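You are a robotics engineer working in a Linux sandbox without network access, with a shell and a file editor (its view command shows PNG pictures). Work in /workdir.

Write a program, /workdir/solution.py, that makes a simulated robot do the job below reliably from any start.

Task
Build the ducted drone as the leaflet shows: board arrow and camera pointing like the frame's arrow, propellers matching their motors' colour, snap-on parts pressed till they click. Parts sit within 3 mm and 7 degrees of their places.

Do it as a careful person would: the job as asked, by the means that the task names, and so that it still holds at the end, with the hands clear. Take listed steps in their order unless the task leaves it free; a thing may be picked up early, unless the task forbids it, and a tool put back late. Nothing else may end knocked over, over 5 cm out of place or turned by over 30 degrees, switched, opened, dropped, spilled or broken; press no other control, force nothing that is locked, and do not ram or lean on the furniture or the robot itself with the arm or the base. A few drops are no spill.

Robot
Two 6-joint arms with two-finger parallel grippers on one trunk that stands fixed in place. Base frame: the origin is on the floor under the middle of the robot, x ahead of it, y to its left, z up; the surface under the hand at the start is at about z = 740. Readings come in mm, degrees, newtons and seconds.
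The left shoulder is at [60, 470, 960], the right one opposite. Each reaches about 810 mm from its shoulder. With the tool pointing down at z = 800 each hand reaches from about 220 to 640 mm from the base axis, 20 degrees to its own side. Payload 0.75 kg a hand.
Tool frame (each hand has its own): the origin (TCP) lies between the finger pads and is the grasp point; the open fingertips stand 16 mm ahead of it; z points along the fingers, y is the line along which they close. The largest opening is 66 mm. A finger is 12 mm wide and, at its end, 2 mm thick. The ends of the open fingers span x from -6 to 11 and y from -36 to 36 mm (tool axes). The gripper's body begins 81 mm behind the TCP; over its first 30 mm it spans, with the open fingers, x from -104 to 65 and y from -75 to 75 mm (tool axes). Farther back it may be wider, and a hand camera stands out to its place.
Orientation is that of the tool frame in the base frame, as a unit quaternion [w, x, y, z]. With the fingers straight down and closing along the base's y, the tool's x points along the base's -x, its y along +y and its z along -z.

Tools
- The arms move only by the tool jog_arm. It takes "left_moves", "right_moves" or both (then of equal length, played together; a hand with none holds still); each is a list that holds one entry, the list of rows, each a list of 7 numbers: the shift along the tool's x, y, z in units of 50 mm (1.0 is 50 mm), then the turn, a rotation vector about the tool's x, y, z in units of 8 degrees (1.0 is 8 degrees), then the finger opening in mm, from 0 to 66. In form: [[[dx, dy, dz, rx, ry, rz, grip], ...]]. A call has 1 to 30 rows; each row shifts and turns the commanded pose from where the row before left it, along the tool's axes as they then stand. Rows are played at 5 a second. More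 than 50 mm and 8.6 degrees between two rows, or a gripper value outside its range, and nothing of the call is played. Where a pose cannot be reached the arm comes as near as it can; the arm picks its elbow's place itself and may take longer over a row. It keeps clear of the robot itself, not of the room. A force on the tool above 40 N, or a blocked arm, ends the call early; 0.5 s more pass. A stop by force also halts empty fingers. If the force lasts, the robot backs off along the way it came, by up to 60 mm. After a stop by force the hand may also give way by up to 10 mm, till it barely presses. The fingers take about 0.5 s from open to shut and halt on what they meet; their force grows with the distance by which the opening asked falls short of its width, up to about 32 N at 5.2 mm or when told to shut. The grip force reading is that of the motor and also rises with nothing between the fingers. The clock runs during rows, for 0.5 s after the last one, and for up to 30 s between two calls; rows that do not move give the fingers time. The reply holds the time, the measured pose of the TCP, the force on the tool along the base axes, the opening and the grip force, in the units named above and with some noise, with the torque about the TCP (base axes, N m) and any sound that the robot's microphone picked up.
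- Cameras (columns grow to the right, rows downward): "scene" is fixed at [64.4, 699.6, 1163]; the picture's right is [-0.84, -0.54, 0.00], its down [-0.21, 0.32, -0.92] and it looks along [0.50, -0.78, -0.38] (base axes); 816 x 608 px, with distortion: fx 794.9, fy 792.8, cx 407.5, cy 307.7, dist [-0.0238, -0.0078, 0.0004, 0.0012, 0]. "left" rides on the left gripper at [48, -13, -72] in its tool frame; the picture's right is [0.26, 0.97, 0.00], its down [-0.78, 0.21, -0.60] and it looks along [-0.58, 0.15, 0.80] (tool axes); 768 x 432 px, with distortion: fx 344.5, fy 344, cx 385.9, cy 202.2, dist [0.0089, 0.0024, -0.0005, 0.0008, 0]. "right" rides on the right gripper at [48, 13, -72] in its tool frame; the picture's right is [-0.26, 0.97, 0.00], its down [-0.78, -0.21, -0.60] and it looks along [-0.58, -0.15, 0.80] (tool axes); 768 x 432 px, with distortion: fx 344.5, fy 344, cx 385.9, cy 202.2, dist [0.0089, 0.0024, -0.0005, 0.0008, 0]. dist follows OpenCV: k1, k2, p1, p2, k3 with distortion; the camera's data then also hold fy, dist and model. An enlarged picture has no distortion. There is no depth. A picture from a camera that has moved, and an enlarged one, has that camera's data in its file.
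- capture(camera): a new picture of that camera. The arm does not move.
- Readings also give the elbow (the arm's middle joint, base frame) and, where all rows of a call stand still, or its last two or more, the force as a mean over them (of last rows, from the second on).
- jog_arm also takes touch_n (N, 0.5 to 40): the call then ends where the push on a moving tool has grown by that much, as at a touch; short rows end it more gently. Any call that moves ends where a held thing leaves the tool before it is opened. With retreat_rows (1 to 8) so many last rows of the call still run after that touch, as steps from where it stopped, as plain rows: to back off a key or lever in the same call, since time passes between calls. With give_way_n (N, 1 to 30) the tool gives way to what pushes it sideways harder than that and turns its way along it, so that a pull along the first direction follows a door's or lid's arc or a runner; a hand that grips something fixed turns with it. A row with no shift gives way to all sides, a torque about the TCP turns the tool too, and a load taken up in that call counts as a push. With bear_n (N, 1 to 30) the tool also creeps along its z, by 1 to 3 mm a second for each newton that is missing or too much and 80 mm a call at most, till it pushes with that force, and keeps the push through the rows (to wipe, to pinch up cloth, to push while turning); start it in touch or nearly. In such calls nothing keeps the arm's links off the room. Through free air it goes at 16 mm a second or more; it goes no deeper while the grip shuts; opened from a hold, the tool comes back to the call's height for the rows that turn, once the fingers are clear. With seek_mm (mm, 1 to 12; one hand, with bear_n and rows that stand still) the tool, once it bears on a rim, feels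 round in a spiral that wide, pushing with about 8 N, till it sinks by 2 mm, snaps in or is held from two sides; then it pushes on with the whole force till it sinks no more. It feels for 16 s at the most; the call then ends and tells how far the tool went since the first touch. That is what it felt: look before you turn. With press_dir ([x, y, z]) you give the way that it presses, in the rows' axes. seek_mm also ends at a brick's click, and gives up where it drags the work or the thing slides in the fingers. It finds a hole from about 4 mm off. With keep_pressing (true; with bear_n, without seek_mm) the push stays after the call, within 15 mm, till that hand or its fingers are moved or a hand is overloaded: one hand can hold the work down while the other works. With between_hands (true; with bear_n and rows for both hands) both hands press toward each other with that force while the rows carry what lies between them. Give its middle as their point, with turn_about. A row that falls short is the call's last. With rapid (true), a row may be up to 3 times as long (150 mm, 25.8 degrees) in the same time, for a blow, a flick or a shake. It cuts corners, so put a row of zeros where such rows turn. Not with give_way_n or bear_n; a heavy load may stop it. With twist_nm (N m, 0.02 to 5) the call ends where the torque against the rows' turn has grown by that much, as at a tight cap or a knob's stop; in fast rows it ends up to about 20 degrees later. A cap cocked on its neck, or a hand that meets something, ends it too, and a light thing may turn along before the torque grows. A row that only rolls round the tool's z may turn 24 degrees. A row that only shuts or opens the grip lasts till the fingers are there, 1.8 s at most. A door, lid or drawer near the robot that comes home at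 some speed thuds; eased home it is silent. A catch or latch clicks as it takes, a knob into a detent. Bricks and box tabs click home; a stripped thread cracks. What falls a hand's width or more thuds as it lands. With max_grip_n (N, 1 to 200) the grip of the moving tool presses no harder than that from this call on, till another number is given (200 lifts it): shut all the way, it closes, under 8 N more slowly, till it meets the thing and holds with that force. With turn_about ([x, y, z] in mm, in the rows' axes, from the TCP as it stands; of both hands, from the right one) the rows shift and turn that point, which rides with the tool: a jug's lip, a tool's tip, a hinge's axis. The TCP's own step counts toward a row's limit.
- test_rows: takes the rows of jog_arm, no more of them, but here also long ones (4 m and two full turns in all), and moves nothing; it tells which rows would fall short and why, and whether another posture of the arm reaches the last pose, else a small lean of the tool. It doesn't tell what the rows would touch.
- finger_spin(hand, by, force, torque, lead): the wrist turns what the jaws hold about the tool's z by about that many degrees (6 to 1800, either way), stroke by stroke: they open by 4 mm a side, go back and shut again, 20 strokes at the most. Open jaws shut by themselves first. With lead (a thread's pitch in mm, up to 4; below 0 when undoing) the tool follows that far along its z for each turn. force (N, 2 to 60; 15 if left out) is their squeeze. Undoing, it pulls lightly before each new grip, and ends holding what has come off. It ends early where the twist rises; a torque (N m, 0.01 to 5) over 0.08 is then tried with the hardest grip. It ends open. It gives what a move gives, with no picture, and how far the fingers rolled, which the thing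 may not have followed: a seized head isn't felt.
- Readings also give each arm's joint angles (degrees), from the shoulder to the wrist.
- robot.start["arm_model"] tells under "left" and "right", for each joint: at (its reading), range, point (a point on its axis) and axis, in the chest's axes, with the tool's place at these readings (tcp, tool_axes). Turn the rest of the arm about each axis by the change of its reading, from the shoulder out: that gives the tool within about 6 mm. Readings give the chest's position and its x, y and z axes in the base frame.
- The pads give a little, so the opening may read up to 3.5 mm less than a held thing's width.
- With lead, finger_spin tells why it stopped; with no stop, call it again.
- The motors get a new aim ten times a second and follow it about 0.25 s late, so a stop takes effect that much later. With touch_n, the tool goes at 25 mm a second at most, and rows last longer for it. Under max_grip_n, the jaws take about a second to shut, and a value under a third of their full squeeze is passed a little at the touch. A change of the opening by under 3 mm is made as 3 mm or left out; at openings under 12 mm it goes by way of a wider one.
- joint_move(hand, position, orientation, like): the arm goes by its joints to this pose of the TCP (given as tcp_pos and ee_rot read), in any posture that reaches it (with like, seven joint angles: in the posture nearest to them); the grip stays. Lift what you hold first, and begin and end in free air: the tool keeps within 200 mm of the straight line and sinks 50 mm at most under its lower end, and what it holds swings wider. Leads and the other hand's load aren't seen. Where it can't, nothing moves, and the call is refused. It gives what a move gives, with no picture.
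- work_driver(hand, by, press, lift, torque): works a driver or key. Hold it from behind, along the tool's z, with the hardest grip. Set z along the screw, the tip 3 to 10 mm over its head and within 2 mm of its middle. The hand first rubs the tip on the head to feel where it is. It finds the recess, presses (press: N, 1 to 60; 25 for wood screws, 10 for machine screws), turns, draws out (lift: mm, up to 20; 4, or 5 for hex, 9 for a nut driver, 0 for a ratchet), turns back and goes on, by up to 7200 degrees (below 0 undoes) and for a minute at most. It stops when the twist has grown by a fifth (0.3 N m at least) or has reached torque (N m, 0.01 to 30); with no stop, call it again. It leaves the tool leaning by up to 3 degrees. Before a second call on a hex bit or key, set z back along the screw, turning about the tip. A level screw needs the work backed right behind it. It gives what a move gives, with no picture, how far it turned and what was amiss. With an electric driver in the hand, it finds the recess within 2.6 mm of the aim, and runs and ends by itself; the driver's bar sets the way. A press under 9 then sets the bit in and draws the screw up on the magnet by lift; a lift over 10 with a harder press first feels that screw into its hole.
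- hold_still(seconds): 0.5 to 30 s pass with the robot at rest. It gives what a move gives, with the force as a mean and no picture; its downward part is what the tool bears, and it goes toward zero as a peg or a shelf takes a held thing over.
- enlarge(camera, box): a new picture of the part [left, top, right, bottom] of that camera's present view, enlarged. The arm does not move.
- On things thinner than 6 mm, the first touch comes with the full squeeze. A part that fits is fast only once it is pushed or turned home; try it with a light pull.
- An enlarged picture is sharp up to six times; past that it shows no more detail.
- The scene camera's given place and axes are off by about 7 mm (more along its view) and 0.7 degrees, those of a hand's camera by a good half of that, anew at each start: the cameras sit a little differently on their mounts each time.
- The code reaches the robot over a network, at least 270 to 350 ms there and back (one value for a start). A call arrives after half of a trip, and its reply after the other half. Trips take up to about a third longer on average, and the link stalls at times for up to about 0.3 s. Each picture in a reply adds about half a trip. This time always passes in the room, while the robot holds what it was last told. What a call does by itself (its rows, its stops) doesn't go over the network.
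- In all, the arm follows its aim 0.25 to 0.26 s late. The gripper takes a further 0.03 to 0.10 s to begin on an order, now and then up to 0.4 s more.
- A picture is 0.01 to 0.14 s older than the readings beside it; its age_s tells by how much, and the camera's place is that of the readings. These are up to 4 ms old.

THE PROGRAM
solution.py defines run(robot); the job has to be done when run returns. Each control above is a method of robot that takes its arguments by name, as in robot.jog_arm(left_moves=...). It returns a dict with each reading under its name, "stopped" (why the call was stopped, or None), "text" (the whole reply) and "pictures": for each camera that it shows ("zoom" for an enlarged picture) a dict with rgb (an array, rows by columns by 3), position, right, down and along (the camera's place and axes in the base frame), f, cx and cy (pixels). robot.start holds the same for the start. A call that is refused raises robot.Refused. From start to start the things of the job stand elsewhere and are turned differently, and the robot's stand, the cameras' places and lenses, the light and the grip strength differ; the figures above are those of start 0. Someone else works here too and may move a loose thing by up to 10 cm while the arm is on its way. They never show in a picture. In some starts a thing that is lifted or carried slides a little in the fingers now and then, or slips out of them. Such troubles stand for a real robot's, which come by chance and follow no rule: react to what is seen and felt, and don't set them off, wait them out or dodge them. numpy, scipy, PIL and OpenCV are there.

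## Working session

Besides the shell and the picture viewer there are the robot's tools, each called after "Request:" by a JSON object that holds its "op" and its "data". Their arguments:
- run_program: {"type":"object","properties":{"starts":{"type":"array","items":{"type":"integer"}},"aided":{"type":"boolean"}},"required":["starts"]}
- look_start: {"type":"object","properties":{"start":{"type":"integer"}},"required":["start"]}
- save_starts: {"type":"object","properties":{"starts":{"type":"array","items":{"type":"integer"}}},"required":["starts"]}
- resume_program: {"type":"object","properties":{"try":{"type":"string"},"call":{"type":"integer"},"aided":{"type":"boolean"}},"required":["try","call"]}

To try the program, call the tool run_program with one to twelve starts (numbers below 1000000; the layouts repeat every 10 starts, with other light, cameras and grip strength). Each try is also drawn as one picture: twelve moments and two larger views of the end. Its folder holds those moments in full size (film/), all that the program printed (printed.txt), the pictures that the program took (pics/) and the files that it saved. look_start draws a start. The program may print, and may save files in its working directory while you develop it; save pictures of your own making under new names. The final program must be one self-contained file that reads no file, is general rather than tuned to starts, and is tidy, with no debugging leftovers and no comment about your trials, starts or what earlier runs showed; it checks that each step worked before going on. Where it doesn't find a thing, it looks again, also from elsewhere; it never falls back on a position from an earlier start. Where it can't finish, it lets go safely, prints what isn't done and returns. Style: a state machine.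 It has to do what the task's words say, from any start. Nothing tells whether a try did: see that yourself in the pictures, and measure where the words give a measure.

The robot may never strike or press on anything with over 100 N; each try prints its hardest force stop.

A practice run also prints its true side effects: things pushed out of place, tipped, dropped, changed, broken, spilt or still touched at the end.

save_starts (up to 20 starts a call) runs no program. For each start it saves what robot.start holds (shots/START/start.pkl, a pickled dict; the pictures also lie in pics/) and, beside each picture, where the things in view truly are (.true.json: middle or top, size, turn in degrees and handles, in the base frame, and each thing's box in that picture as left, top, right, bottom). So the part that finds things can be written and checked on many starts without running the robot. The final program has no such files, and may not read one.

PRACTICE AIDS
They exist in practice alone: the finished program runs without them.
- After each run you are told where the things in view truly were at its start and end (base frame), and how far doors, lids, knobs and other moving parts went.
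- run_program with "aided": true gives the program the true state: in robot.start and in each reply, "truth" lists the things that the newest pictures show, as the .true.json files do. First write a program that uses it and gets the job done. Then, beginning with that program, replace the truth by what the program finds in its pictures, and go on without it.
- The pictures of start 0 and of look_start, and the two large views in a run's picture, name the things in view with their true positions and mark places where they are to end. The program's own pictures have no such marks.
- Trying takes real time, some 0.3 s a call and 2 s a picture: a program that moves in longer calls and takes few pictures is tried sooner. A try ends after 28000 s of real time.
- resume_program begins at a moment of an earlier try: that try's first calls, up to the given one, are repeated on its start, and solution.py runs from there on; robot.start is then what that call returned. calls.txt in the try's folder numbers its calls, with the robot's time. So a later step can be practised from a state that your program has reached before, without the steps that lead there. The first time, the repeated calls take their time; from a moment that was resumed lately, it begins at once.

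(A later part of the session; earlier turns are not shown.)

```bash
cd /workdir; cat src/e_belief.py src/f_arm.py src/g_parts.py src/h_hand.py
```

```text
# ---------------------------------------------------------------- what is known, and how well

def spread(shift, angle):
    """The covariance of a step, from its standard deviations in mm and degrees (one or three of each)."""
    return np.diag(np.r_[np.ones(3) * shift, np.ones(3) * angle * DEG] ** 2)


class Belief:
    """A Kalman filter over named blocks of six numbers."""

    def __init__(self):
        self.slots, self.used = {}, {}
        self.mean, self.covariance = np.zeros(0), np.zeros((0, 0))

    def __getitem__(self, key):
        self.used[key] = self.slots[key]
        return self.mean[self.slots[key]]

    def reset(self, key, covariance):
        if key not in self.slots:
            self.slots[key] = np.arange(6) + len(self.mean)
            self.mean, self.covariance = np.pad(self.mean, (0, 6)), np.pad(self.covariance, (0, 6))
        self.loosen(key, covariance, keep=0.0)

    def loosen(self, key, covariance, keep=1.0):
        slot = self.slots[key]
        self.mean[slot] *= keep
        self.covariance[slot] *= keep
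        self.covariance[:, slot] *= keep
        self.covariance[np.ix_(slot, slot)] += covariance

    def predict(self, function):
        """The pose that a function of the blocks gives, its derivative and its covariance."""
        self.used = {}
        value, slope = function(), np.zeros((6, len(self.mean)))
        for i in np.concatenate(list(self.used.values())):
            self.mean[i] += 1e-4
            slope[:, i] = gap(function(), value) / 1e-4
            self.mean[i] -= 1e-4
        return value, slope, slope @ self.covariance @ slope.T

    def absorb(self, slope, step, before, after):
        """Take in that a predicted pose was found this step away, and its covariance before and after."""
        gain = self.covariance @ slope.T @ np.linalg.inv(before)
        self.mean += gain @ step
        self.covariance -= gain @ (before - after) @ gain.T
        self.covariance = (self.covariance + self.covariance.T) / 2
# ---------------------------------------------------------------- the arms

DOWN = np.diag([-1.0, 1.0, -1.0])
SIDEWAYS = np.array([0.0, 1.0, 0.0])
OPEN = 66.0
JOINTS = [0, 1, 3, 4, 5, 6]  # the entries of a reading that belong to real joints
COMFORT = np.array([(-100, 100), (-30, 69.5), (22, 150), (-80, 80), (12, 120), (-172, 172)])  # degrees
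STIFFNESS = np.array([100, 265, 227, 20, 37, 20]) * 1e3  # N mm per radian


def reported_pose(reply, side):
    w, x, y, z = reply[side + "_ee_rot"]
    return pose(reply[side + "_tcp_pos"], Rotation.from_quat([x, y, z, w]).as_matrix())


class Arm:
    """One arm in terms of its own readings: kinematics, the commanded pose and plain moves."""

    def __init__(self, robot, side):
        self.robot, self.side = robot, side
        start, model = robot.start, robot.start["arm_model"][side]
        chest = pose(start["chest position"], np.transpose(start["chest axes"]))
        self.shoulder, elbow, wrist = carry(chest, np.array(model["point"])[[1, 3, 5]])
        upper = elbow - self.shoulder
        self.upper, self.fore, self.palm = norm(upper), norm(wrist - elbow), norm(carry(chest, model["tcp"]) - wrist)
        self.crook = np.arctan2(upper[:2] @ unit((wrist - self.shoulder)[:2]), upper[2]) - model["at"][1] * DEG
        self.limits = np.clip(np.array(model["range"])[JOINTS], COMFORT[:, :1], COMFORT[:, 1:]) * DEG
        self.sounds = []
        self.hear(start)
        self.command, self.opening, self.command_known = self.read, OPEN, False

    def hear(self, reply):
        self.reply, self.width = reply, reply[self.side + "_grip_width"]
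        for line in reply.get("text", "").splitlines():
            if line.startswith("heard"):
                self.sounds += [word for word in re.findall("[a-z]+", line) if word in ("snap", "pop")]
        self.take_reading(reported_pose(reply, self.side))

    def clicked(self):
        """Whether a part has snapped on since the sounds were last cleared, and not popped off again."""
        return self.sounds[-1:] == ["snap"]

    def take_reading(self, T):
        self.read, self.joints = T, self.solve(T)

    def forward(self, q):
        waist = turn(UP * q[0])
        forearm = waist @ turn(SIDEWAYS * (q[1] + q[2]))
        R = forearm @ turn(UP * q[3]) @ turn(SIDEWAYS * q[4]) @ turn(UP * q[5])
        elbow = self.shoulder + self.upper * waist @ turn(SIDEWAYS * (q[1] + self.crook))[:, 2]
        return pose(elbow + self.fore * forearm[:, 2] + self.palm * R[:, 2], R)

    def solve(self, T):
        """The joint angles for a pose, elbow up. Out of reach, the arm is straight."""
        span = T[:3, 3] - self.palm * T[:3, 2] - self.shoulder
        length = np.clip(norm(span), 50, self.upper + self.fore - 0.1)
        slope = np.arctan2(norm(span[:2]), span[2])
        upper = slope - np.arccos((self.upper ** 2 + length ** 2 - self.fore ** 2) / (2 * self.upper * length))
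        fore = slope + np.arccos((self.fore ** 2 + length ** 2 - self.upper ** 2) / (2 * self.fore * length))
        waist = np.arctan2(span[1], span[0])
        R = (turn(UP * waist) @ turn(SIDEWAYS * fore)).T @ T[:3, :3]
        return np.array([waist, upper - self.crook, fore - upper + self.crook,
                         np.arctan2(R[1, 2], R[0, 2]), lean_of(R), np.arctan2(R[2, 1], -R[2, 0])])

    def comfortable(self, q, margin=0.0):
        slack = np.array([3, 2, 6, 5, 3, 6]) * DEG * margin
        return bool((q > self.limits[:, 0] + slack).all() and (q < self.limits[:, 1] - slack).all())

    def bearing(self, point):
        return np.arctan2(point[1] - self.shoulder[1], point[0] - self.shoulder[0])

    def distance(self, point):
        return norm(point[..., :2] - self.shoulder[:2])

    def posed(self, point, roll=0.0, lean=(0, 0, 0)):
        """The tool at a point, pointing down but for a lean. At roll 0 its camera is on the shoulder's side."""
        return pose(point, turn(lean) @ turn(UP * (self.bearing(point) - roll)) @ DOWN)

    def attitude(self, T):
        """The roll and the lean of a pose."""
        lean = aligning(-UP, T[:3, 2])
        return wrap(self.bearing(T[:3, 3]) - yaw_of(lean.T @ T[:3, :3] @ DOWN)), turn_vector(lean)

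    def route(self, start, end, stride):
        """Poses from start to end, rolling the way round that the wrist allows."""
        first, last = (np.hstack([T[:3, 3], *self.attitude(T)]) for T in (start, end))
        change = last - first
        swing = abs(change[3]) + norm(change[4:]) + abs(self.bearing(last) - self.bearing(first))
        count = int(max(norm(change[:3]) / stride, swing / (7.5 * DEG))) + 1
        return [self.posed(s[:3], s[3], s[4:]) for s in first + np.outer(np.arange(1, count + 1) / count, change)]

    @staticmethod
    def leads(q):
        """By how much each joint's command must differ from it before it starts to move back, and on."""
        back = np.array([-0.1, -1.0, -0.55, -0.15, -0.2, -0.15]) * DEG
        on = np.array([0.1, -0.15, -0.3, 0.15, 0.0, 0.15]) * DEG
        back[1], on[1] = back[1] - 0.022 * max(q[1], 0), on[1] - 0.01 * max(q[1], 0)
        return back, on

    def command_for(self, T, heading):
        """The command under which the readings come to T after a climb (1) or a descent (-1), or rest there (0)."""
        q = self.solve(T)
        back, on = self.leads(q)
        lead = (back + on) / 2
        lead[1] += heading * (back[1] - on[1]) / 2
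        return self.forward(q + lead)

    def play(self, poses, rest=0, **options):
        """Send the command through these poses. Gives the reason if the call was stopped."""
        path = [self.command]
        for T in poses:
            last, step = path[-1], gap(T, path[-1])
            count = int(max(norm(step[:3]) / 45, norm(step[3:]) / (8 * DEG))) + 1
            path += [nudged(last, step * (k + 1) / count) for k in range(count)]
        path = path[1:] + path[-1:] * rest
        for first in range(0, len(path), 30):
            rows = []
            for T in path[first:first + 30]:
                step = inverse(self.command) @ T
                rows.append(np.r_[step[:3, 3] / 50, turn_vector(step[:3, :3]) / (8 * DEG), self.opening].tolist())
                self.command = T
            self.hear(self.robot.jog_arm(**{self.side + "_moves": [rows]}, **options))
            if self.reply["stopped"] or "out of reach" in self.reply["text"]:
                self.command, self.command_known = self.read, False
                return self.reply["stopped"] or "out of reach"
        return None

    def slope(self, probe):
        """How a pose that rides on the tool moves with each joint."""
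        here = self.forward(self.joints) @ probe
        return np.transpose([gap(self.forward(self.joints + step) @ probe, here) for step in np.eye(6) * 1e-5]) / 1e-5

    def bear(self, force, probe):
        """Push straight down on what the tool rests on with so many newtons more."""
        q = self.solve(self.command) - self.slope(probe)[2] * force / STIFFNESS
        return self.play(self.route(self.command, self.forward(q), 4), rest=2)

    def climb(self, shift, stride=10):
        """Take up the shoulder's slack, then move the tool by a shift."""
        poses = [self.read] + self.route(self.read, shifted(self.read, shift), stride)
        poses = [self.command_for(T, 1) for T in poses]
        return self.play(self.route(self.command, poses[0], 20) + poses[1:])

    def anchor(self, T):
        """Go to a pose near by through the joints, after which the command is known again."""
        x, y, z, w = Rotation.from_matrix(T[:3, :3]).as_quat().tolist()
        self.hear(self.robot.joint_move(hand=self.side, position=T[:3, 3].tolist(), orientation=[w, x, y, z]))
        self.command, self.command_known = T, True

    def grip(self, opening, **options):
        self.opening = float(np.clip(opening, 0, OPEN))
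        return self.play([], 4, **options)
# ---------------------------------------------------------------- the parts and how to hold them

FINGERTIPS = np.array([3.65, 0.0, 16.0])  # the middle of the fingers' ends in the tool's axes
TIP_HALF_WIDTH = 5.0
LEANS = (0, 8, 15, 22, 28, 33, 38, 42)  # degrees


class Grip:
    """The tool's pose in a part's axes, and the part's pose in the tool once the fingers have shut."""

    def __init__(self, tool, width, opening, cost, fitting=False, held=None):
        self.tool, self.width, self.opening, self.cost, self.fitting = tool, width, opening, cost, fitting
        self.held = inverse(tool) if held is None else held


def pinches(height, width, yaws, cost=0.0, fitting=False, leans=LEANS, room=12):
    """Grips across a part's middle with the fingers' lowest corner at a height, upright or leaning either way."""
    grips = []
    for yaw in yaws:
        for lean in sorted({sign * lean for lean in leans for sign in (-1, 1)}):
            side = 1 if lean >= 0 else -1
            corner = FINGERTIPS + (side * TIP_HALF_WIDTH, 0, 0)
            place = pose((-side * TIP_HALF_WIDTH * max(0, 1 - abs(lean) / 35), 0, height),
                         turn(-SIDEWAYS * lean * DEG) @ DOWN)
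            grips.append(Grip(level(0, 0, 0, yaw * DEG) @ place @ pose(-corner), width, width + room,
                              cost + (abs(lean) / 15) ** 2, fitting and lean == 0))
    return grips


def wall_grips():
    """Grips of a duct's wall. Leaning fingers tip the duct up about that wall as they shut."""
    grips = []
    for yaw in range(0, 360, 15):
        for side in (-1, 1):
            wall = level(0, 0, 0, yaw * DEG) @ pose((0, -side * 41.8, 19), DOWN)
            behind = pose(6 * UP - FINGERTIPS)
            for lean in LEANS[:6]:
                tool = wall @ pose(rotation=turn((-side * lean * DEG, 0, 0))) @ behind
                grips.append(Grip(tool, 1.6, 20, 2 + (lean / 12) ** 2, held=inverse(wall @ behind)))
    return grips


class Kind:
    """A sort of part. It looks the same every period degrees and shows its paint at about paint_height."""

    def __init__(self, name, shape, count, period, paint, paint_height, grips, feet=0.0, lookalikes=()):
        self.name, self.shape, self.count, self.period = name, shape, count, period * DEG
        self.paint, self.paint_height, self.grips, self.feet = paint, paint_height, grips, feet
        self.lookalikes, self.cloud = lookalikes, shape.cloud(1.5)
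        self.radius, self.top = norm(shape.points[:, :2]).max(), shape.points[:, 2].max()

    def standing(self, x, y, yaw):
        return level(x, y, TABLE + self.feet, yaw)


def propeller_kind(colour):
    over_blades = pinches(6.3, 12.9, range(0, 360, 15), cost=4, leans=LEANS[2:])
    deep = pinches(4.2, 12.9, (90, 270), fitting=True) + pinches(4.2, 12.9, (72, 108, 252, 288), cost=0.7)
    return Kind(colour + " propeller", propeller_shape(colour), 2, 180, colour, 5, deep + over_blades)


FRAME = Kind("frame", frame_shape(), 1, 360, "black", 5,
             pinches(-1.2, 47.5, (0, 180)) + pinches(4.8, 37.7, (90, 270), cost=1), feet=3.0, lookalikes=(90, 180, 270))
BOARD = Kind("flight board", board_shape(), 1, 360, "blue", 5, pinches(3.2, 16.2, (0, 180), fitting=True),
             lookalikes=(90, 180, 270))
CANOPY = Kind("canopy", canopy_shape(), 1, 360, "yellow", 18, pinches(11, 43, (0, 180), fitting=True, room=16),
              lookalikes=(180,))
DUCT = Kind("duct", duct_shape(), 4, 90, "white", 24,
            pinches(2.2, 27.1, (0, 90, 180, 270), fitting=True, leans=(0,), room=10) + wall_grips())
PROPELLERS = {colour: propeller_kind(colour) for colour in ("orange", "green")}
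BATTERY = Kind("battery", battery_shape(), 1, 180, "black", 12, pinches(7.5, 18.5, (0, 180), fitting=True))
ANTENNA = Kind("antenna", antenna_shape(), 1, 0, "red", 39, pinches(32.5, 16, range(0, 360, 15), fitting=True))
KINDS = [FRAME, DUCT, BOARD, CANOPY, BATTERY, *PROPELLERS.values(), ANTENNA]


class Seat:
    """A place on the frame. Its part is free above engage mm, and is held with the tool turned by tool_yaw."""

    def __init__(self, kind, x, y, z, engage, tool_yaw=180):
        self.kind, self.place, self.engage, self.tool_yaw = kind, pose((x, y, z)), engage, tool_yaw * DEG
        self.grips = [grip for grip in kind.grips if grip.fitting and abs(self.swing(grip.tool)[1]) < 0.01]
        self.part, self.done, self.clicked, self.tries, self.presses = None, False, False, 0, 0

    def swing(self, tool):
        """For a tool's pose in the part's axes: the turn of the part on its seat, and what that leaves of tool_yaw."""
        wanted = wrap(self.tool_yaw - yaw_of(tool @ pose(rotation=DOWN)))
        rest = wrap(wanted, self.kind.period) if self.kind.period else 0.0
        return wanted - rest, rest

    def miss(self, T):
        """How far a pose on the frame is from this place: sideways and upward in mm, and turned in degrees."""
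        swing = yaw_of(T) - wrap(yaw_of(T), self.kind.period) if self.kind.period else yaw_of(T)
        step = gap(T, self.place @ level(0, 0, 0, swing))
        return norm(step[:2]), step[2], norm(step[3:]) / DEG

    def holds(self, T):
        aside, above, angle = self.miss(T)
        return aside < 2.2 and above < 2.2 and angle < 5


def leaflet():
    """The seats in the order of the leaflet's steps."""
    return [Seat(BOARD, 0, 0, 10, 6.5), Seat(CANOPY, 0, 0, 4, 8),
            *[Seat(DUCT, x, y, 4, 17) for (x, y), _ in MOTORS],
            *[Seat(PROPELLERS[colour], x, y, 21, 8, 90) for (x, y), colour in MOTORS],
            Seat(BATTERY, 0, 0, 28, 5), Seat(ANTENNA, -49, 0, 4, 9.5)]


class Part:
    """A part whose pose is believed relative to its holder: the table (None), a hand or the frame."""

    def __init__(self, kind, belief):
        self.kind, self.belief, self.holder, self.anchor = kind, belief, None, np.eye(4)
        self.oriented, self.last_place = not kind.lookalikes, None

    def attach(self, holder, anchor, covariance):
        self.holder, self.anchor = holder, anchor
        self.belief.reset(self, covariance)

    def stand(self, T, shift, angle):
        """Put the part upright on the table under a pose, with this much doubt about its place and turn."""
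        self.attach(None, self.kind.standing(T[0, 3], T[1, 3], yaw_of(T)),
                    spread((shift, shift, 0.3), (0.15, 0.15, angle)))

    def local(self):
        return nudged(self.anchor, self.belief[self])

    def pose(self):
        return self.local() if self.holder is None else self.holder.pose() @ self.local()

    def place(self):
        return self.pose()[:3, 3]
# ---------------------------------------------------------------- the hands

FINGERS = {side: finger_shape(side) for side in (-1, 1)}
KNUCKLES = {side: knuckle_shape(side) for side in (-1, 1)}
FINGER_CLOUDS = {side: np.concatenate([FINGERS[side].cloud(3.5), KNUCKLES[side].cloud(9)]) for side in (-1, 1)}
GRIPPER_CLOUD = gripper_shape().cloud(9)
PLAY = spread(0.25, 0.08)  # what the joints' offsets leave unexplained of the tool's pose


def finger_cloud(opening):
    return np.concatenate([FINGER_CLOUDS[side] + side * opening / 2 * SIDEWAYS for side in (-1, 1)])


class Hand(Arm):
    """An arm with its camera. It learns from its pictures where the tool truly is."""

    def __init__(self, robot, side, belief):
        super().__init__(robot, side)
        self.belief, self.gains = belief, np.ones(3)
        self.lens = View(robot.start["pictures"][side])
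        self.mount, self.last_seen_from = inverse(self.read) @ self.lens.read, self.read
        belief.reset((self, "joints"), np.diag((np.array([0.8, 0.5, 0.5, 2, 2, 2]) * DEG) ** 2))
        belief.reset((self, "play"), PLAY)
        belief.reset((self, "mount"), spread(4, 0.4))

    def pose(self):
        return nudged(self.forward(self.joints + self.belief[self, "joints"]), self.belief[self, "play"])

    def camera_in_tool(self):
        return nudged(self.mount, self.belief[self, "mount"])

    def camera(self):
        return self.pose() @ self.camera_in_tool()

    def reading_for(self, T):
        """What the readings say when the tool truly stands at T."""
        return self.forward(self.solve(T) - self.belief[self, "joints"])

    def reaches(self, T, margin=0.0):
        return self.comfortable(self.solve(T) - self.belief[self, "joints"], margin)

    def fingers(self, shapes):
        return [(shapes[side], pose(side * self.width / 2 * SIDEWAYS)) for side in (-1, 1)]

    def fingers_in_view(self):
        tool = inverse(self.camera_in_tool())
        return [(shape, tool @ T) for shape, T in self.fingers(FINGERS) + self.fingers(KNUCKLES)]

    def picture(self, points=None, border=6.0):
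        """A picture of everything, or enlarged round some points with a border in mm."""
        size = np.array([self.lens.width, self.lens.height])
        low, high = np.zeros(2), size
        if points is not None:
            seen = carry(inverse(self.camera()), points)
            pixels = np.clip(self.lens.project(seen), 0, size)
            wanted = np.ptp(pixels, axis=0) + 2 * border * self.lens.f / max(seen[:, 2].mean(), 50)
            half = size / 2 * np.clip((wanted / size).max(), 0.22, 1)
            middle = np.clip((pixels.min(0) + pixels.max(0)) / 2, half, size - half)
            low, high = middle - half, middle + half
        picture = self.robot.enlarge(camera=self.side, box=np.r_[low, high].round().astype(int).tolist())
        view = View(picture["pictures"]["zoom"], self.gains)
        self.take_reading(view.read @ inverse(self.mount))
        moved = gap(self.read, self.last_seen_from)
        keep = np.exp(-norm(moved[:3]) / 120 - norm(moved[3:]) / (45 * DEG) - 0.02)
        self.belief.loosen((self, "play"), PLAY * (1 - keep ** 2), keep)
        self.last_seen_from = self.read
        return view

    def calibrate(self):
        """Find the white balance, and where the camera sits from how it sees the open fingers."""
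        view = self.picture()
        gains = balance(view.rgb)
        view.rgb *= np.float32(gains)
        self.gains = self.gains * gains
        guess, slope, before = self.belief.predict(lambda: inverse(self.camera_in_tool()))
        before = before + spread(0.2, 0.12)
        found = guess
        for reaches in ((40, 24), (16, 8), (4,)):
            knuckles = [(shape, found @ T) for shape, T in self.fingers(KNUCKLES)]
            fit = Fit(view, self.fingers(FINGERS), guess, before, knuckles, view.read[2, :3], reaches, found)
            found = fit.pose
        if fit.quality > 0.6:
            self.belief.absorb(slope, gap(found, guess), before, fit.covariance)
        return fit.quality > 0.6
```

```bash
cd /workdir; cat src/i_bench.py src/j_plan.py
```

```text
# ---------------------------------------------------------------- finding and following the parts

CORNER, EXTENT, CELL = np.array([150.0, -650.0]), (360, 560), 2.0  # the top view of the bench, x by y
SEEN = 0.42  # the least quality of a fit that counts as a sighting


def cell_places(height):
    x, y = np.meshgrid(*(CORNER[k] + CELL * np.arange(EXTENT[k]) for k in (0, 1)), indexing="ij")
    return np.stack([x, y, np.full(EXTENT, TABLE + height)], -1)


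def paint_misfits(view, hidden):
    """For each paint and pixel, how unlikely the one is at the other."""
    colour = tint(view.rgb)
    colour[..., 2] -= np.median(colour[~hidden, 2])
    misfits = []
    for red, blue, red_spread, blue_spread, wall, top, _ in TINTS:
        spreads = np.float32([red_spread + 0.02, blue_spread + 0.02, 0.35])
        misfit = (((colour - np.float32([red, blue, wall + top / 2])) / spreads) ** 2).sum(-1)
        misfits.append(misfit + np.log(spreads.prod()))
    return np.array(misfits)


def ring_response(brightness, clear, radius):
    """How much of a circle round each cell is lined by edges."""
    dx, dy = (cv2.Sobel(brightness, cv2.CV_32F, *order) / 8 * clear for order in ((0, 1), (1, 0)))
    strength = dx ** 2 + dy ** 2 + 0.015 ** 2
    half = int(radius / CELL) + 4
    x, y = np.mgrid[-half:half + 1, -half:half + 1] * CELL
    ring = np.exp(-((np.hypot(x, y) - radius) / 3) ** 2)
    ring, angle = ring / ring.sum(), 2 * np.arctan2(y, x)
    return (cv2.filter2D((dx ** 2 - dy ** 2) / strength, -1, ring * np.cos(angle))
            + cv2.filter2D(2 * dx * dy / strength, -1, ring * np.sin(angle)))


def hints(view, camera, hidden, kinds):
    """Where the picture hints at parts of these kinds: (distance, kind, point in the camera's frame)."""
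    paints = np.where(hidden, GROUND, paint_misfits(view, hidden)[:PAINTS.index("gold")].argmin(0))
    brightness, found = tint(view.rgb)[..., 2], []
    for kind in kinds:
        points = carry(inverse(camera), cell_places(kind.paint_height))
        pixels = view.project(points)
        clear = view.contains(pixels) & (points[..., 2] > 60) & (sample(np.float32(hidden), pixels) == 0)
        if kind is DUCT:
            clear = cv2.erode(np.float32(clear), np.ones((3, 3)))
            response, least = ring_response(sample(brightness, pixels), clear, kind.radius - 1), 0.2
        else:
            painted = sample(np.float32(paints == PAINTS.index(kind.paint)), pixels) * clear
            response, least = cv2.GaussianBlur(painted, (0, 0), kind.radius * 0.42 / CELL), 0.14
        peaks = (response >= cv2.dilate(response, np.ones((13, 13)))) & (response > least)
        peaks &= norm(points) < 520
        strongest = np.argsort(-response[peaks])[:kind.count + 5]
        found += [(norm(point), kind, point) for point in points[peaks][strongest]]
    return sorted(found, key=lambda hint: hint[0])


def picture_noise(view, T, size):
    """What a fitted pose errs by however sharp the fit is, most of all in the distance that its size tells."""
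    along = np.r_[T[:3, 3] * (0.003 + 0.6 * T[2, 3] / (view.f * size)), 0, 0, 0]
    return spread(0.06, 0.15) + np.outer(along, along)


class Bench:
    """The hands, the parts that they have found, and those that they have yet to find."""

    def __init__(self, robot):
        self.belief, self.parts = Belief(), []
        self.lost = [Part(kind, self.belief) for kind in KINDS for _ in range(kind.count)]
        self.left, self.right = (Hand(robot, side, self.belief) for side in ("left", "right"))

    def lose(self, part):
        if part in self.parts:
            part.last_place, part.oriented = part.place(), not part.kind.lookalikes
            part.stand(part.pose(), 0, 0)
            self.parts.remove(part)
            self.lost.append(part)

    def held_by(self, holder):
        return [part for part in self.parts if part.holder is holder]

    def group(self, part, without=None):
        """A part with what it holds, and their shapes in its axes."""
        riders = [other for other in self.held_by(part) if other is not without]
        return [part] + riders, [(part.kind.shape, np.eye(4))] + [(other.kind.shape, other.local()) for other in riders]

    def scenery(self, hand, subjects):
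        """All that may hide the subjects from a hand's camera."""
        world = inverse(hand.camera())
        near = [part for part in self.parts
                if part not in subjects and norm(part.place() - subjects[0].place()) < 200]
        return hand.fingers_in_view() + [(part.kind.shape, world @ part.pose()) for part in near]

    def track(self, hand, view, part, span=0.0, turns=(np.zeros(3),), without=None):
        """Fit a part and what it holds to a picture and learn from that. True if it was seen.

        With a span, it is first looked for that many mm round its place, in these turns about its holder's axes.
        """
        def in_camera():
            return inverse(hand.camera()) @ part.pose()

        group, members = self.group(part, without)
        others, up, anchor = self.scenery(hand, group), hand.camera()[2, :3], part.anchor
        anchors, guesses = [nudged(anchor, np.r_[0, 0, 0, swing]) for swing in turns], []
        for part.anchor in anchors:
            guesses.append(in_camera())
        depth = guesses[0][2, 3]
        starts = [(0, 0, guesses[0])] if not span else scan(view, members, guesses, others, up, span)[:3]
        best, quality = None, SEEN
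        for _, number, start in starts if depth > 40 else []:
            part.anchor = anchors[number]
            guess, slope, before = self.belief.predict(in_camera)
            before = before + picture_noise(view, guess, part.kind.radius)
            fit = Fit(view, members, guess, before, others, up, (int(np.clip(3 * view.f / depth, 8, 24)), 7, 4), start)
            step = gap(fit.pose, guess)
            if fit.quality > quality and fit.count >= 40 and step @ np.linalg.solve(before, step) < 40:
                anchor, quality, best = part.anchor, fit.quality, (slope, step, before, fit.covariance)
        part.anchor = anchor
        if best:
            self.belief.absorb(*best)
        return best is not None

    def observe(self, hand, part, without=None):
        """Take a picture of a part and track it; where that fails, allow for its having been pushed or slid."""
        points = part.kind.shape.points
        view = hand.picture(carry(part.pose(), points))
        if self.track(hand, view, part, without=without):
            return True
        if part.holder is hand:
            doubt, axis, span = spread((4, 0.5, 4), (3, 8, 4)), SIDEWAYS, 8
        else:
            doubt, axis, span = spread((8, 8, 0.3 if part.holder is None else 3), (0.3, 0.3, 8)), UP, 16
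        self.belief.loosen(part, doubt)
        view = hand.picture(carry(part.pose(), points), border=span + 4)
        return self.track(hand, view, part, span, np.outer([0, -10, 10, -20, 20, -30, 30], axis) * DEG, without)

    def orient(self, hand, part):
        """Of the turns in which a part has much the same outline, take the one whose paints are seen, if one is clear."""
        view = hand.picture(carry(part.pose(), part.kind.shape.points))
        pixels = np.mgrid[0:view.width:3, 0:view.height:3].reshape(2, -1).T
        misfits = paint_misfits(view, np.zeros(view.rgb.shape[:2], bool))[:, pixels[:, 1], pixels[:, 0]]
        misfits = np.minimum(misfits - misfits.min(0), 8) / 8
        place, others = inverse(hand.camera()) @ part.pose(), self.scenery(hand, [part])
        turns = [level(0, 0, 0, angle * DEG) for angle in (0, *part.kind.lookalikes)]
        paints = [cast(view, [(part.kind.shape, place @ T)] + others, pixels)[2] for T in turns]
        areas = np.take_along_axis(misfits, np.array(paints), 0).sum(1) * (3 * place[2, 3] / view.f) ** 2
        print("   votes", part.kind.name, areas - areas.min())
        best, second = np.argsort(areas)[:2]
        if best:
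            part.attach(part.holder, part.local() @ turns[best], spread((2, 2, 0.3), (0.2, 0.2, 4)))
        part.oriented = areas[second] - areas[best] > 15

    def discover(self, hand):
        """Look for the missing kinds in a hand's present view."""
        view = hand.picture()
        hidden = np.zeros(view.rgb.shape[:2], np.uint8)
        for shape, T in hand.fingers_in_view():
            hull = cv2.convexHull(np.clip(view.project(carry(T, shape.points)), -3e4, 3e4).astype(np.int32))
            cv2.fillConvexPoly(hidden, hull, 1)
        hidden = cv2.dilate(hidden, np.ones((9, 9))) > 0
        for _, kind, point in hints(view, hand.camera(), hidden, dict.fromkeys(part.kind for part in self.lost)):
            part = next((part for part in self.lost if part.kind is kind), None)
            if part and self.examine(hand, view, part, point):
                self.lost.remove(part)
                self.parts.append(part)

    def examine(self, hand, view, part, point):
        """Try a part where a ray of the picture hints at one. True if a closer look agrees."""
        camera, kind = hand.camera(), part.kind
        place = on_level(camera, point, TABLE + kind.paint_height)
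        if any(norm((other.place() - place)[:2]) < 0.8 * kind.radius + 8 for other in self.parts if other.kind is kind):
            return False
        part.stand(pose(place), 0, 0)
        world, stride = inverse(camera), min(30 * DEG, 9 / kind.radius)
        yaws = np.linspace(0, kind.period, max(1, round(kind.period / stride)), endpoint=False)
        guesses = [world @ kind.standing(*place[:2], yaw) for yaw in yaws]
        group, members = self.group(part)
        results = scan(view, members, guesses, self.scenery(hand, group), world[:3, 2], 6 + 0.3 * kind.radius)
        if not results or results[0][0] < 0.25:
            return False
        part.stand(pose(on_level(camera, results[0][2][:3, 3], TABLE + kind.feet)), 8, stride / DEG)
        close = hand.picture(carry(part.pose(), kind.shape.points), border=14)
        seen = self.track(hand, close, part, 10, yaws[:, None] * UP)
        part.stand(part.pose(), 2, 2)
        return seen


def on_level(camera, point, z):
    """Where a camera's ray through a point of its own frame meets a height."""
    ray = camera[:3, :3] @ point
    return camera[:3, 3] + ray * (z - camera[2, 3]) / min(ray[2], -1e-6)
# ---------------------------------------------------------------- room, grips and places

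ROBOT_FRONT = 205.0  # the robot's own stand ends here
CLUTTER = 22.0  # the gripper's bulk stays this far above the table, whatever may lie there
APPROACH = 42.0  # a grip is looked at, and approached, from this far back along the fingers
DRONE_RADIUS = 125.0


class Trouble(Exception):
    """A step did not go as planned."""


def checked(stop):
    if stop:
        raise Trouble(f"the arm was stopped: {stop}")


class Relief:
    """The heights of some things above the table in top view, widened by a margin."""

    def __init__(self, clouds, margin=4.0):
        self.heights = np.full(EXTENT, -50, np.float32)
        for cloud in clouds:
            np.maximum.at(self.heights, self.cells(cloud), cloud[:, 2] - TABLE)
        width = 2 * round(margin / CELL) + 1
        self.heights = cv2.dilate(self.heights, cv2.getStructuringElement(cv2.MORPH_ELLIPSE, (width, width)))

    @staticmethod
    def cells(points):
        index = np.clip(((points[:, :2] - CORNER) / CELL).round().astype(int), 0, np.array(EXTENT) - 1)
        return index[:, 0], index[:, 1]

    def clearance(self, points, floor=-50.0):
        return float((points[:, 2] - TABLE - np.maximum(self.heights[self.cells(points)], floor)).min())


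def clouds(parts):
    return [carry(part.pose(), part.kind.cloud) for part in parts]


class Way:
    """The way down to a goal for a pose that rides on a tool (the probe).

    A joint that has to turn back first loses several mm to friction. So down to the entry height the way slants,
    which keeps every joint sliding in one direction, and the steering only hurries them or holds them back.
    """

    def __init__(self, hand, goal, probe, up=UP, entry=0.0):
        self.hand, self.goal, self.probe, self.up, self.entry = hand, goal, probe, up, entry
        self.sides = turn(UP * hand.bearing(goal[:3, 3])).T[:2]
        outward = self.sides[0] @ up < -0.07 or hand.distance(goal[:3, 3]) > 560
        self.sides *= np.where([outward, self.sides[1] @ up < 0], -1, 1)[:, None]
        self.slant = np.maximum(np.array([0.25 if outward else 0.2, 0.1]) - self.sides @ up, 0) @ self.sides

    def at(self, far):
        return shifted(self.goal, far * self.up + max(far - self.entry, 0) * self.slant)

    def tool(self, far):
        return self.at(far) @ inverse(self.probe)

    def standing(self):
        """How far up the way the probe is, and the level shift that would put it on the way."""
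        here = (self.hand.pose() @ self.probe)[:3, 3]
        far = (here[2] - self.goal[2, 3]) / self.up[2]
        return far, self.at(far)[:3, 3] - here

    def line_up(self, far):
        """Come afresh, from farther up, to a point of the way."""
        hand = self.hand
        command = nudged(hand.command @ self.probe, gap(self.at(far), hand.pose() @ self.probe)) @ inverse(self.probe)
        behind = shifted(command, 18 * UP + np.array([7, 3.5]) @ self.sides)
        checked(hand.play(hand.route(hand.command, behind, 15) + [behind] + hand.route(behind, command, 5), 2))

    def glide(self, height, guided=-np.inf):
        """Go down in even steps to a height, or until something is met. Below the guided height, the parts steer.

        Gives how far up the way the probe has stayed, and how far beside it.
        """
        trail = []
        while True:
            far, aside = self.standing()
            trail.append(far)
            if far < height + 0.7 or len(trail) > 50 or (len(trail) > 4 and trail[-4] - far < 1):
                return far, norm(aside)
            step = (self.at(far - min(2, far - height + 0.3)) - self.at(far))[:3, 3] + 0.5 * aside * (far > guided)
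            step -= np.maximum(self.sides @ step - 0.08, 0) @ self.sides
            checked(self.hand.play([shifted(self.hand.command, step)], 1))


def grasping(hand, place, grip):
    """The way of the fingers to a grip of a part that lies at a place."""
    return Way(hand, place, inverse(grip.tool), -(place @ grip.tool)[:3, 2])


class Room:
    """Answers whether a hand can work on one part among the others."""

    def __init__(self, bench, part):
        self.part, self.floor = part, max(CLUTTER, part.kind.top + part.kind.feet)
        near = (part, part.holder or part)
        self.others = Relief(clouds(other for other in bench.parts if other not in near and other.holder not in near))

    def allows(self, hand, tool, grip, margin=1.0):
        """Whether the hand can come to this pose along its fingers, and lift from it."""
        way = Way(hand, tool, np.eye(4), -tool[:3, 2])
        if not all(hand.reaches(T, margin) for T in (tool, way.at(APPROACH), shifted(tool, 60 * UP))):
            return False
        fingers = finger_cloud(grip.opening)
        bulk = np.concatenate([carry(way.at(far), GRIPPER_CLOUD) for far in (0, APPROACH)])
        return (bulk[:, 0].min() > ROBOT_FRONT + 5 * margin and self.others.clearance(bulk, self.floor) > 3 + 3 * margin
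                and all(self.others.clearance(carry(way.at(far), fingers)) > 2 + 2 * margin for far in (0, 20, 40)))

    def grips(self, hand, place, choice=None):
        """The grips of a choice that are open to a hand if the part lies at a place, the best first."""
        ranked = []
        for grip in choice or self.part.kind.grips:
            tool = place @ grip.tool
            if hand.reaches(tool, 1):
                ranked.append((grip.cost + (hand.attitude(tool)[0] / (100 * DEG)) ** 2, grip))
        for _, grip in sorted(ranked, key=lambda entry: entry[0]):
            if self.allows(hand, place @ grip.tool, grip):
                yield grip


def free_spots(parts, radius, keep_out=()):
    """Points of the table in front of the robot where a disc touches none of the parts and no (middle, radius)."""
    x, y = np.mgrid[290:561:10, -520:101:10].reshape(2, -1)
    spots = np.c_[x, y].astype(float)
    for middle, size in [(part.place(), part.kind.radius) for part in parts] + list(keep_out):
        spots = spots[norm(spots - middle[:2]) > size + radius]
    return spots
```

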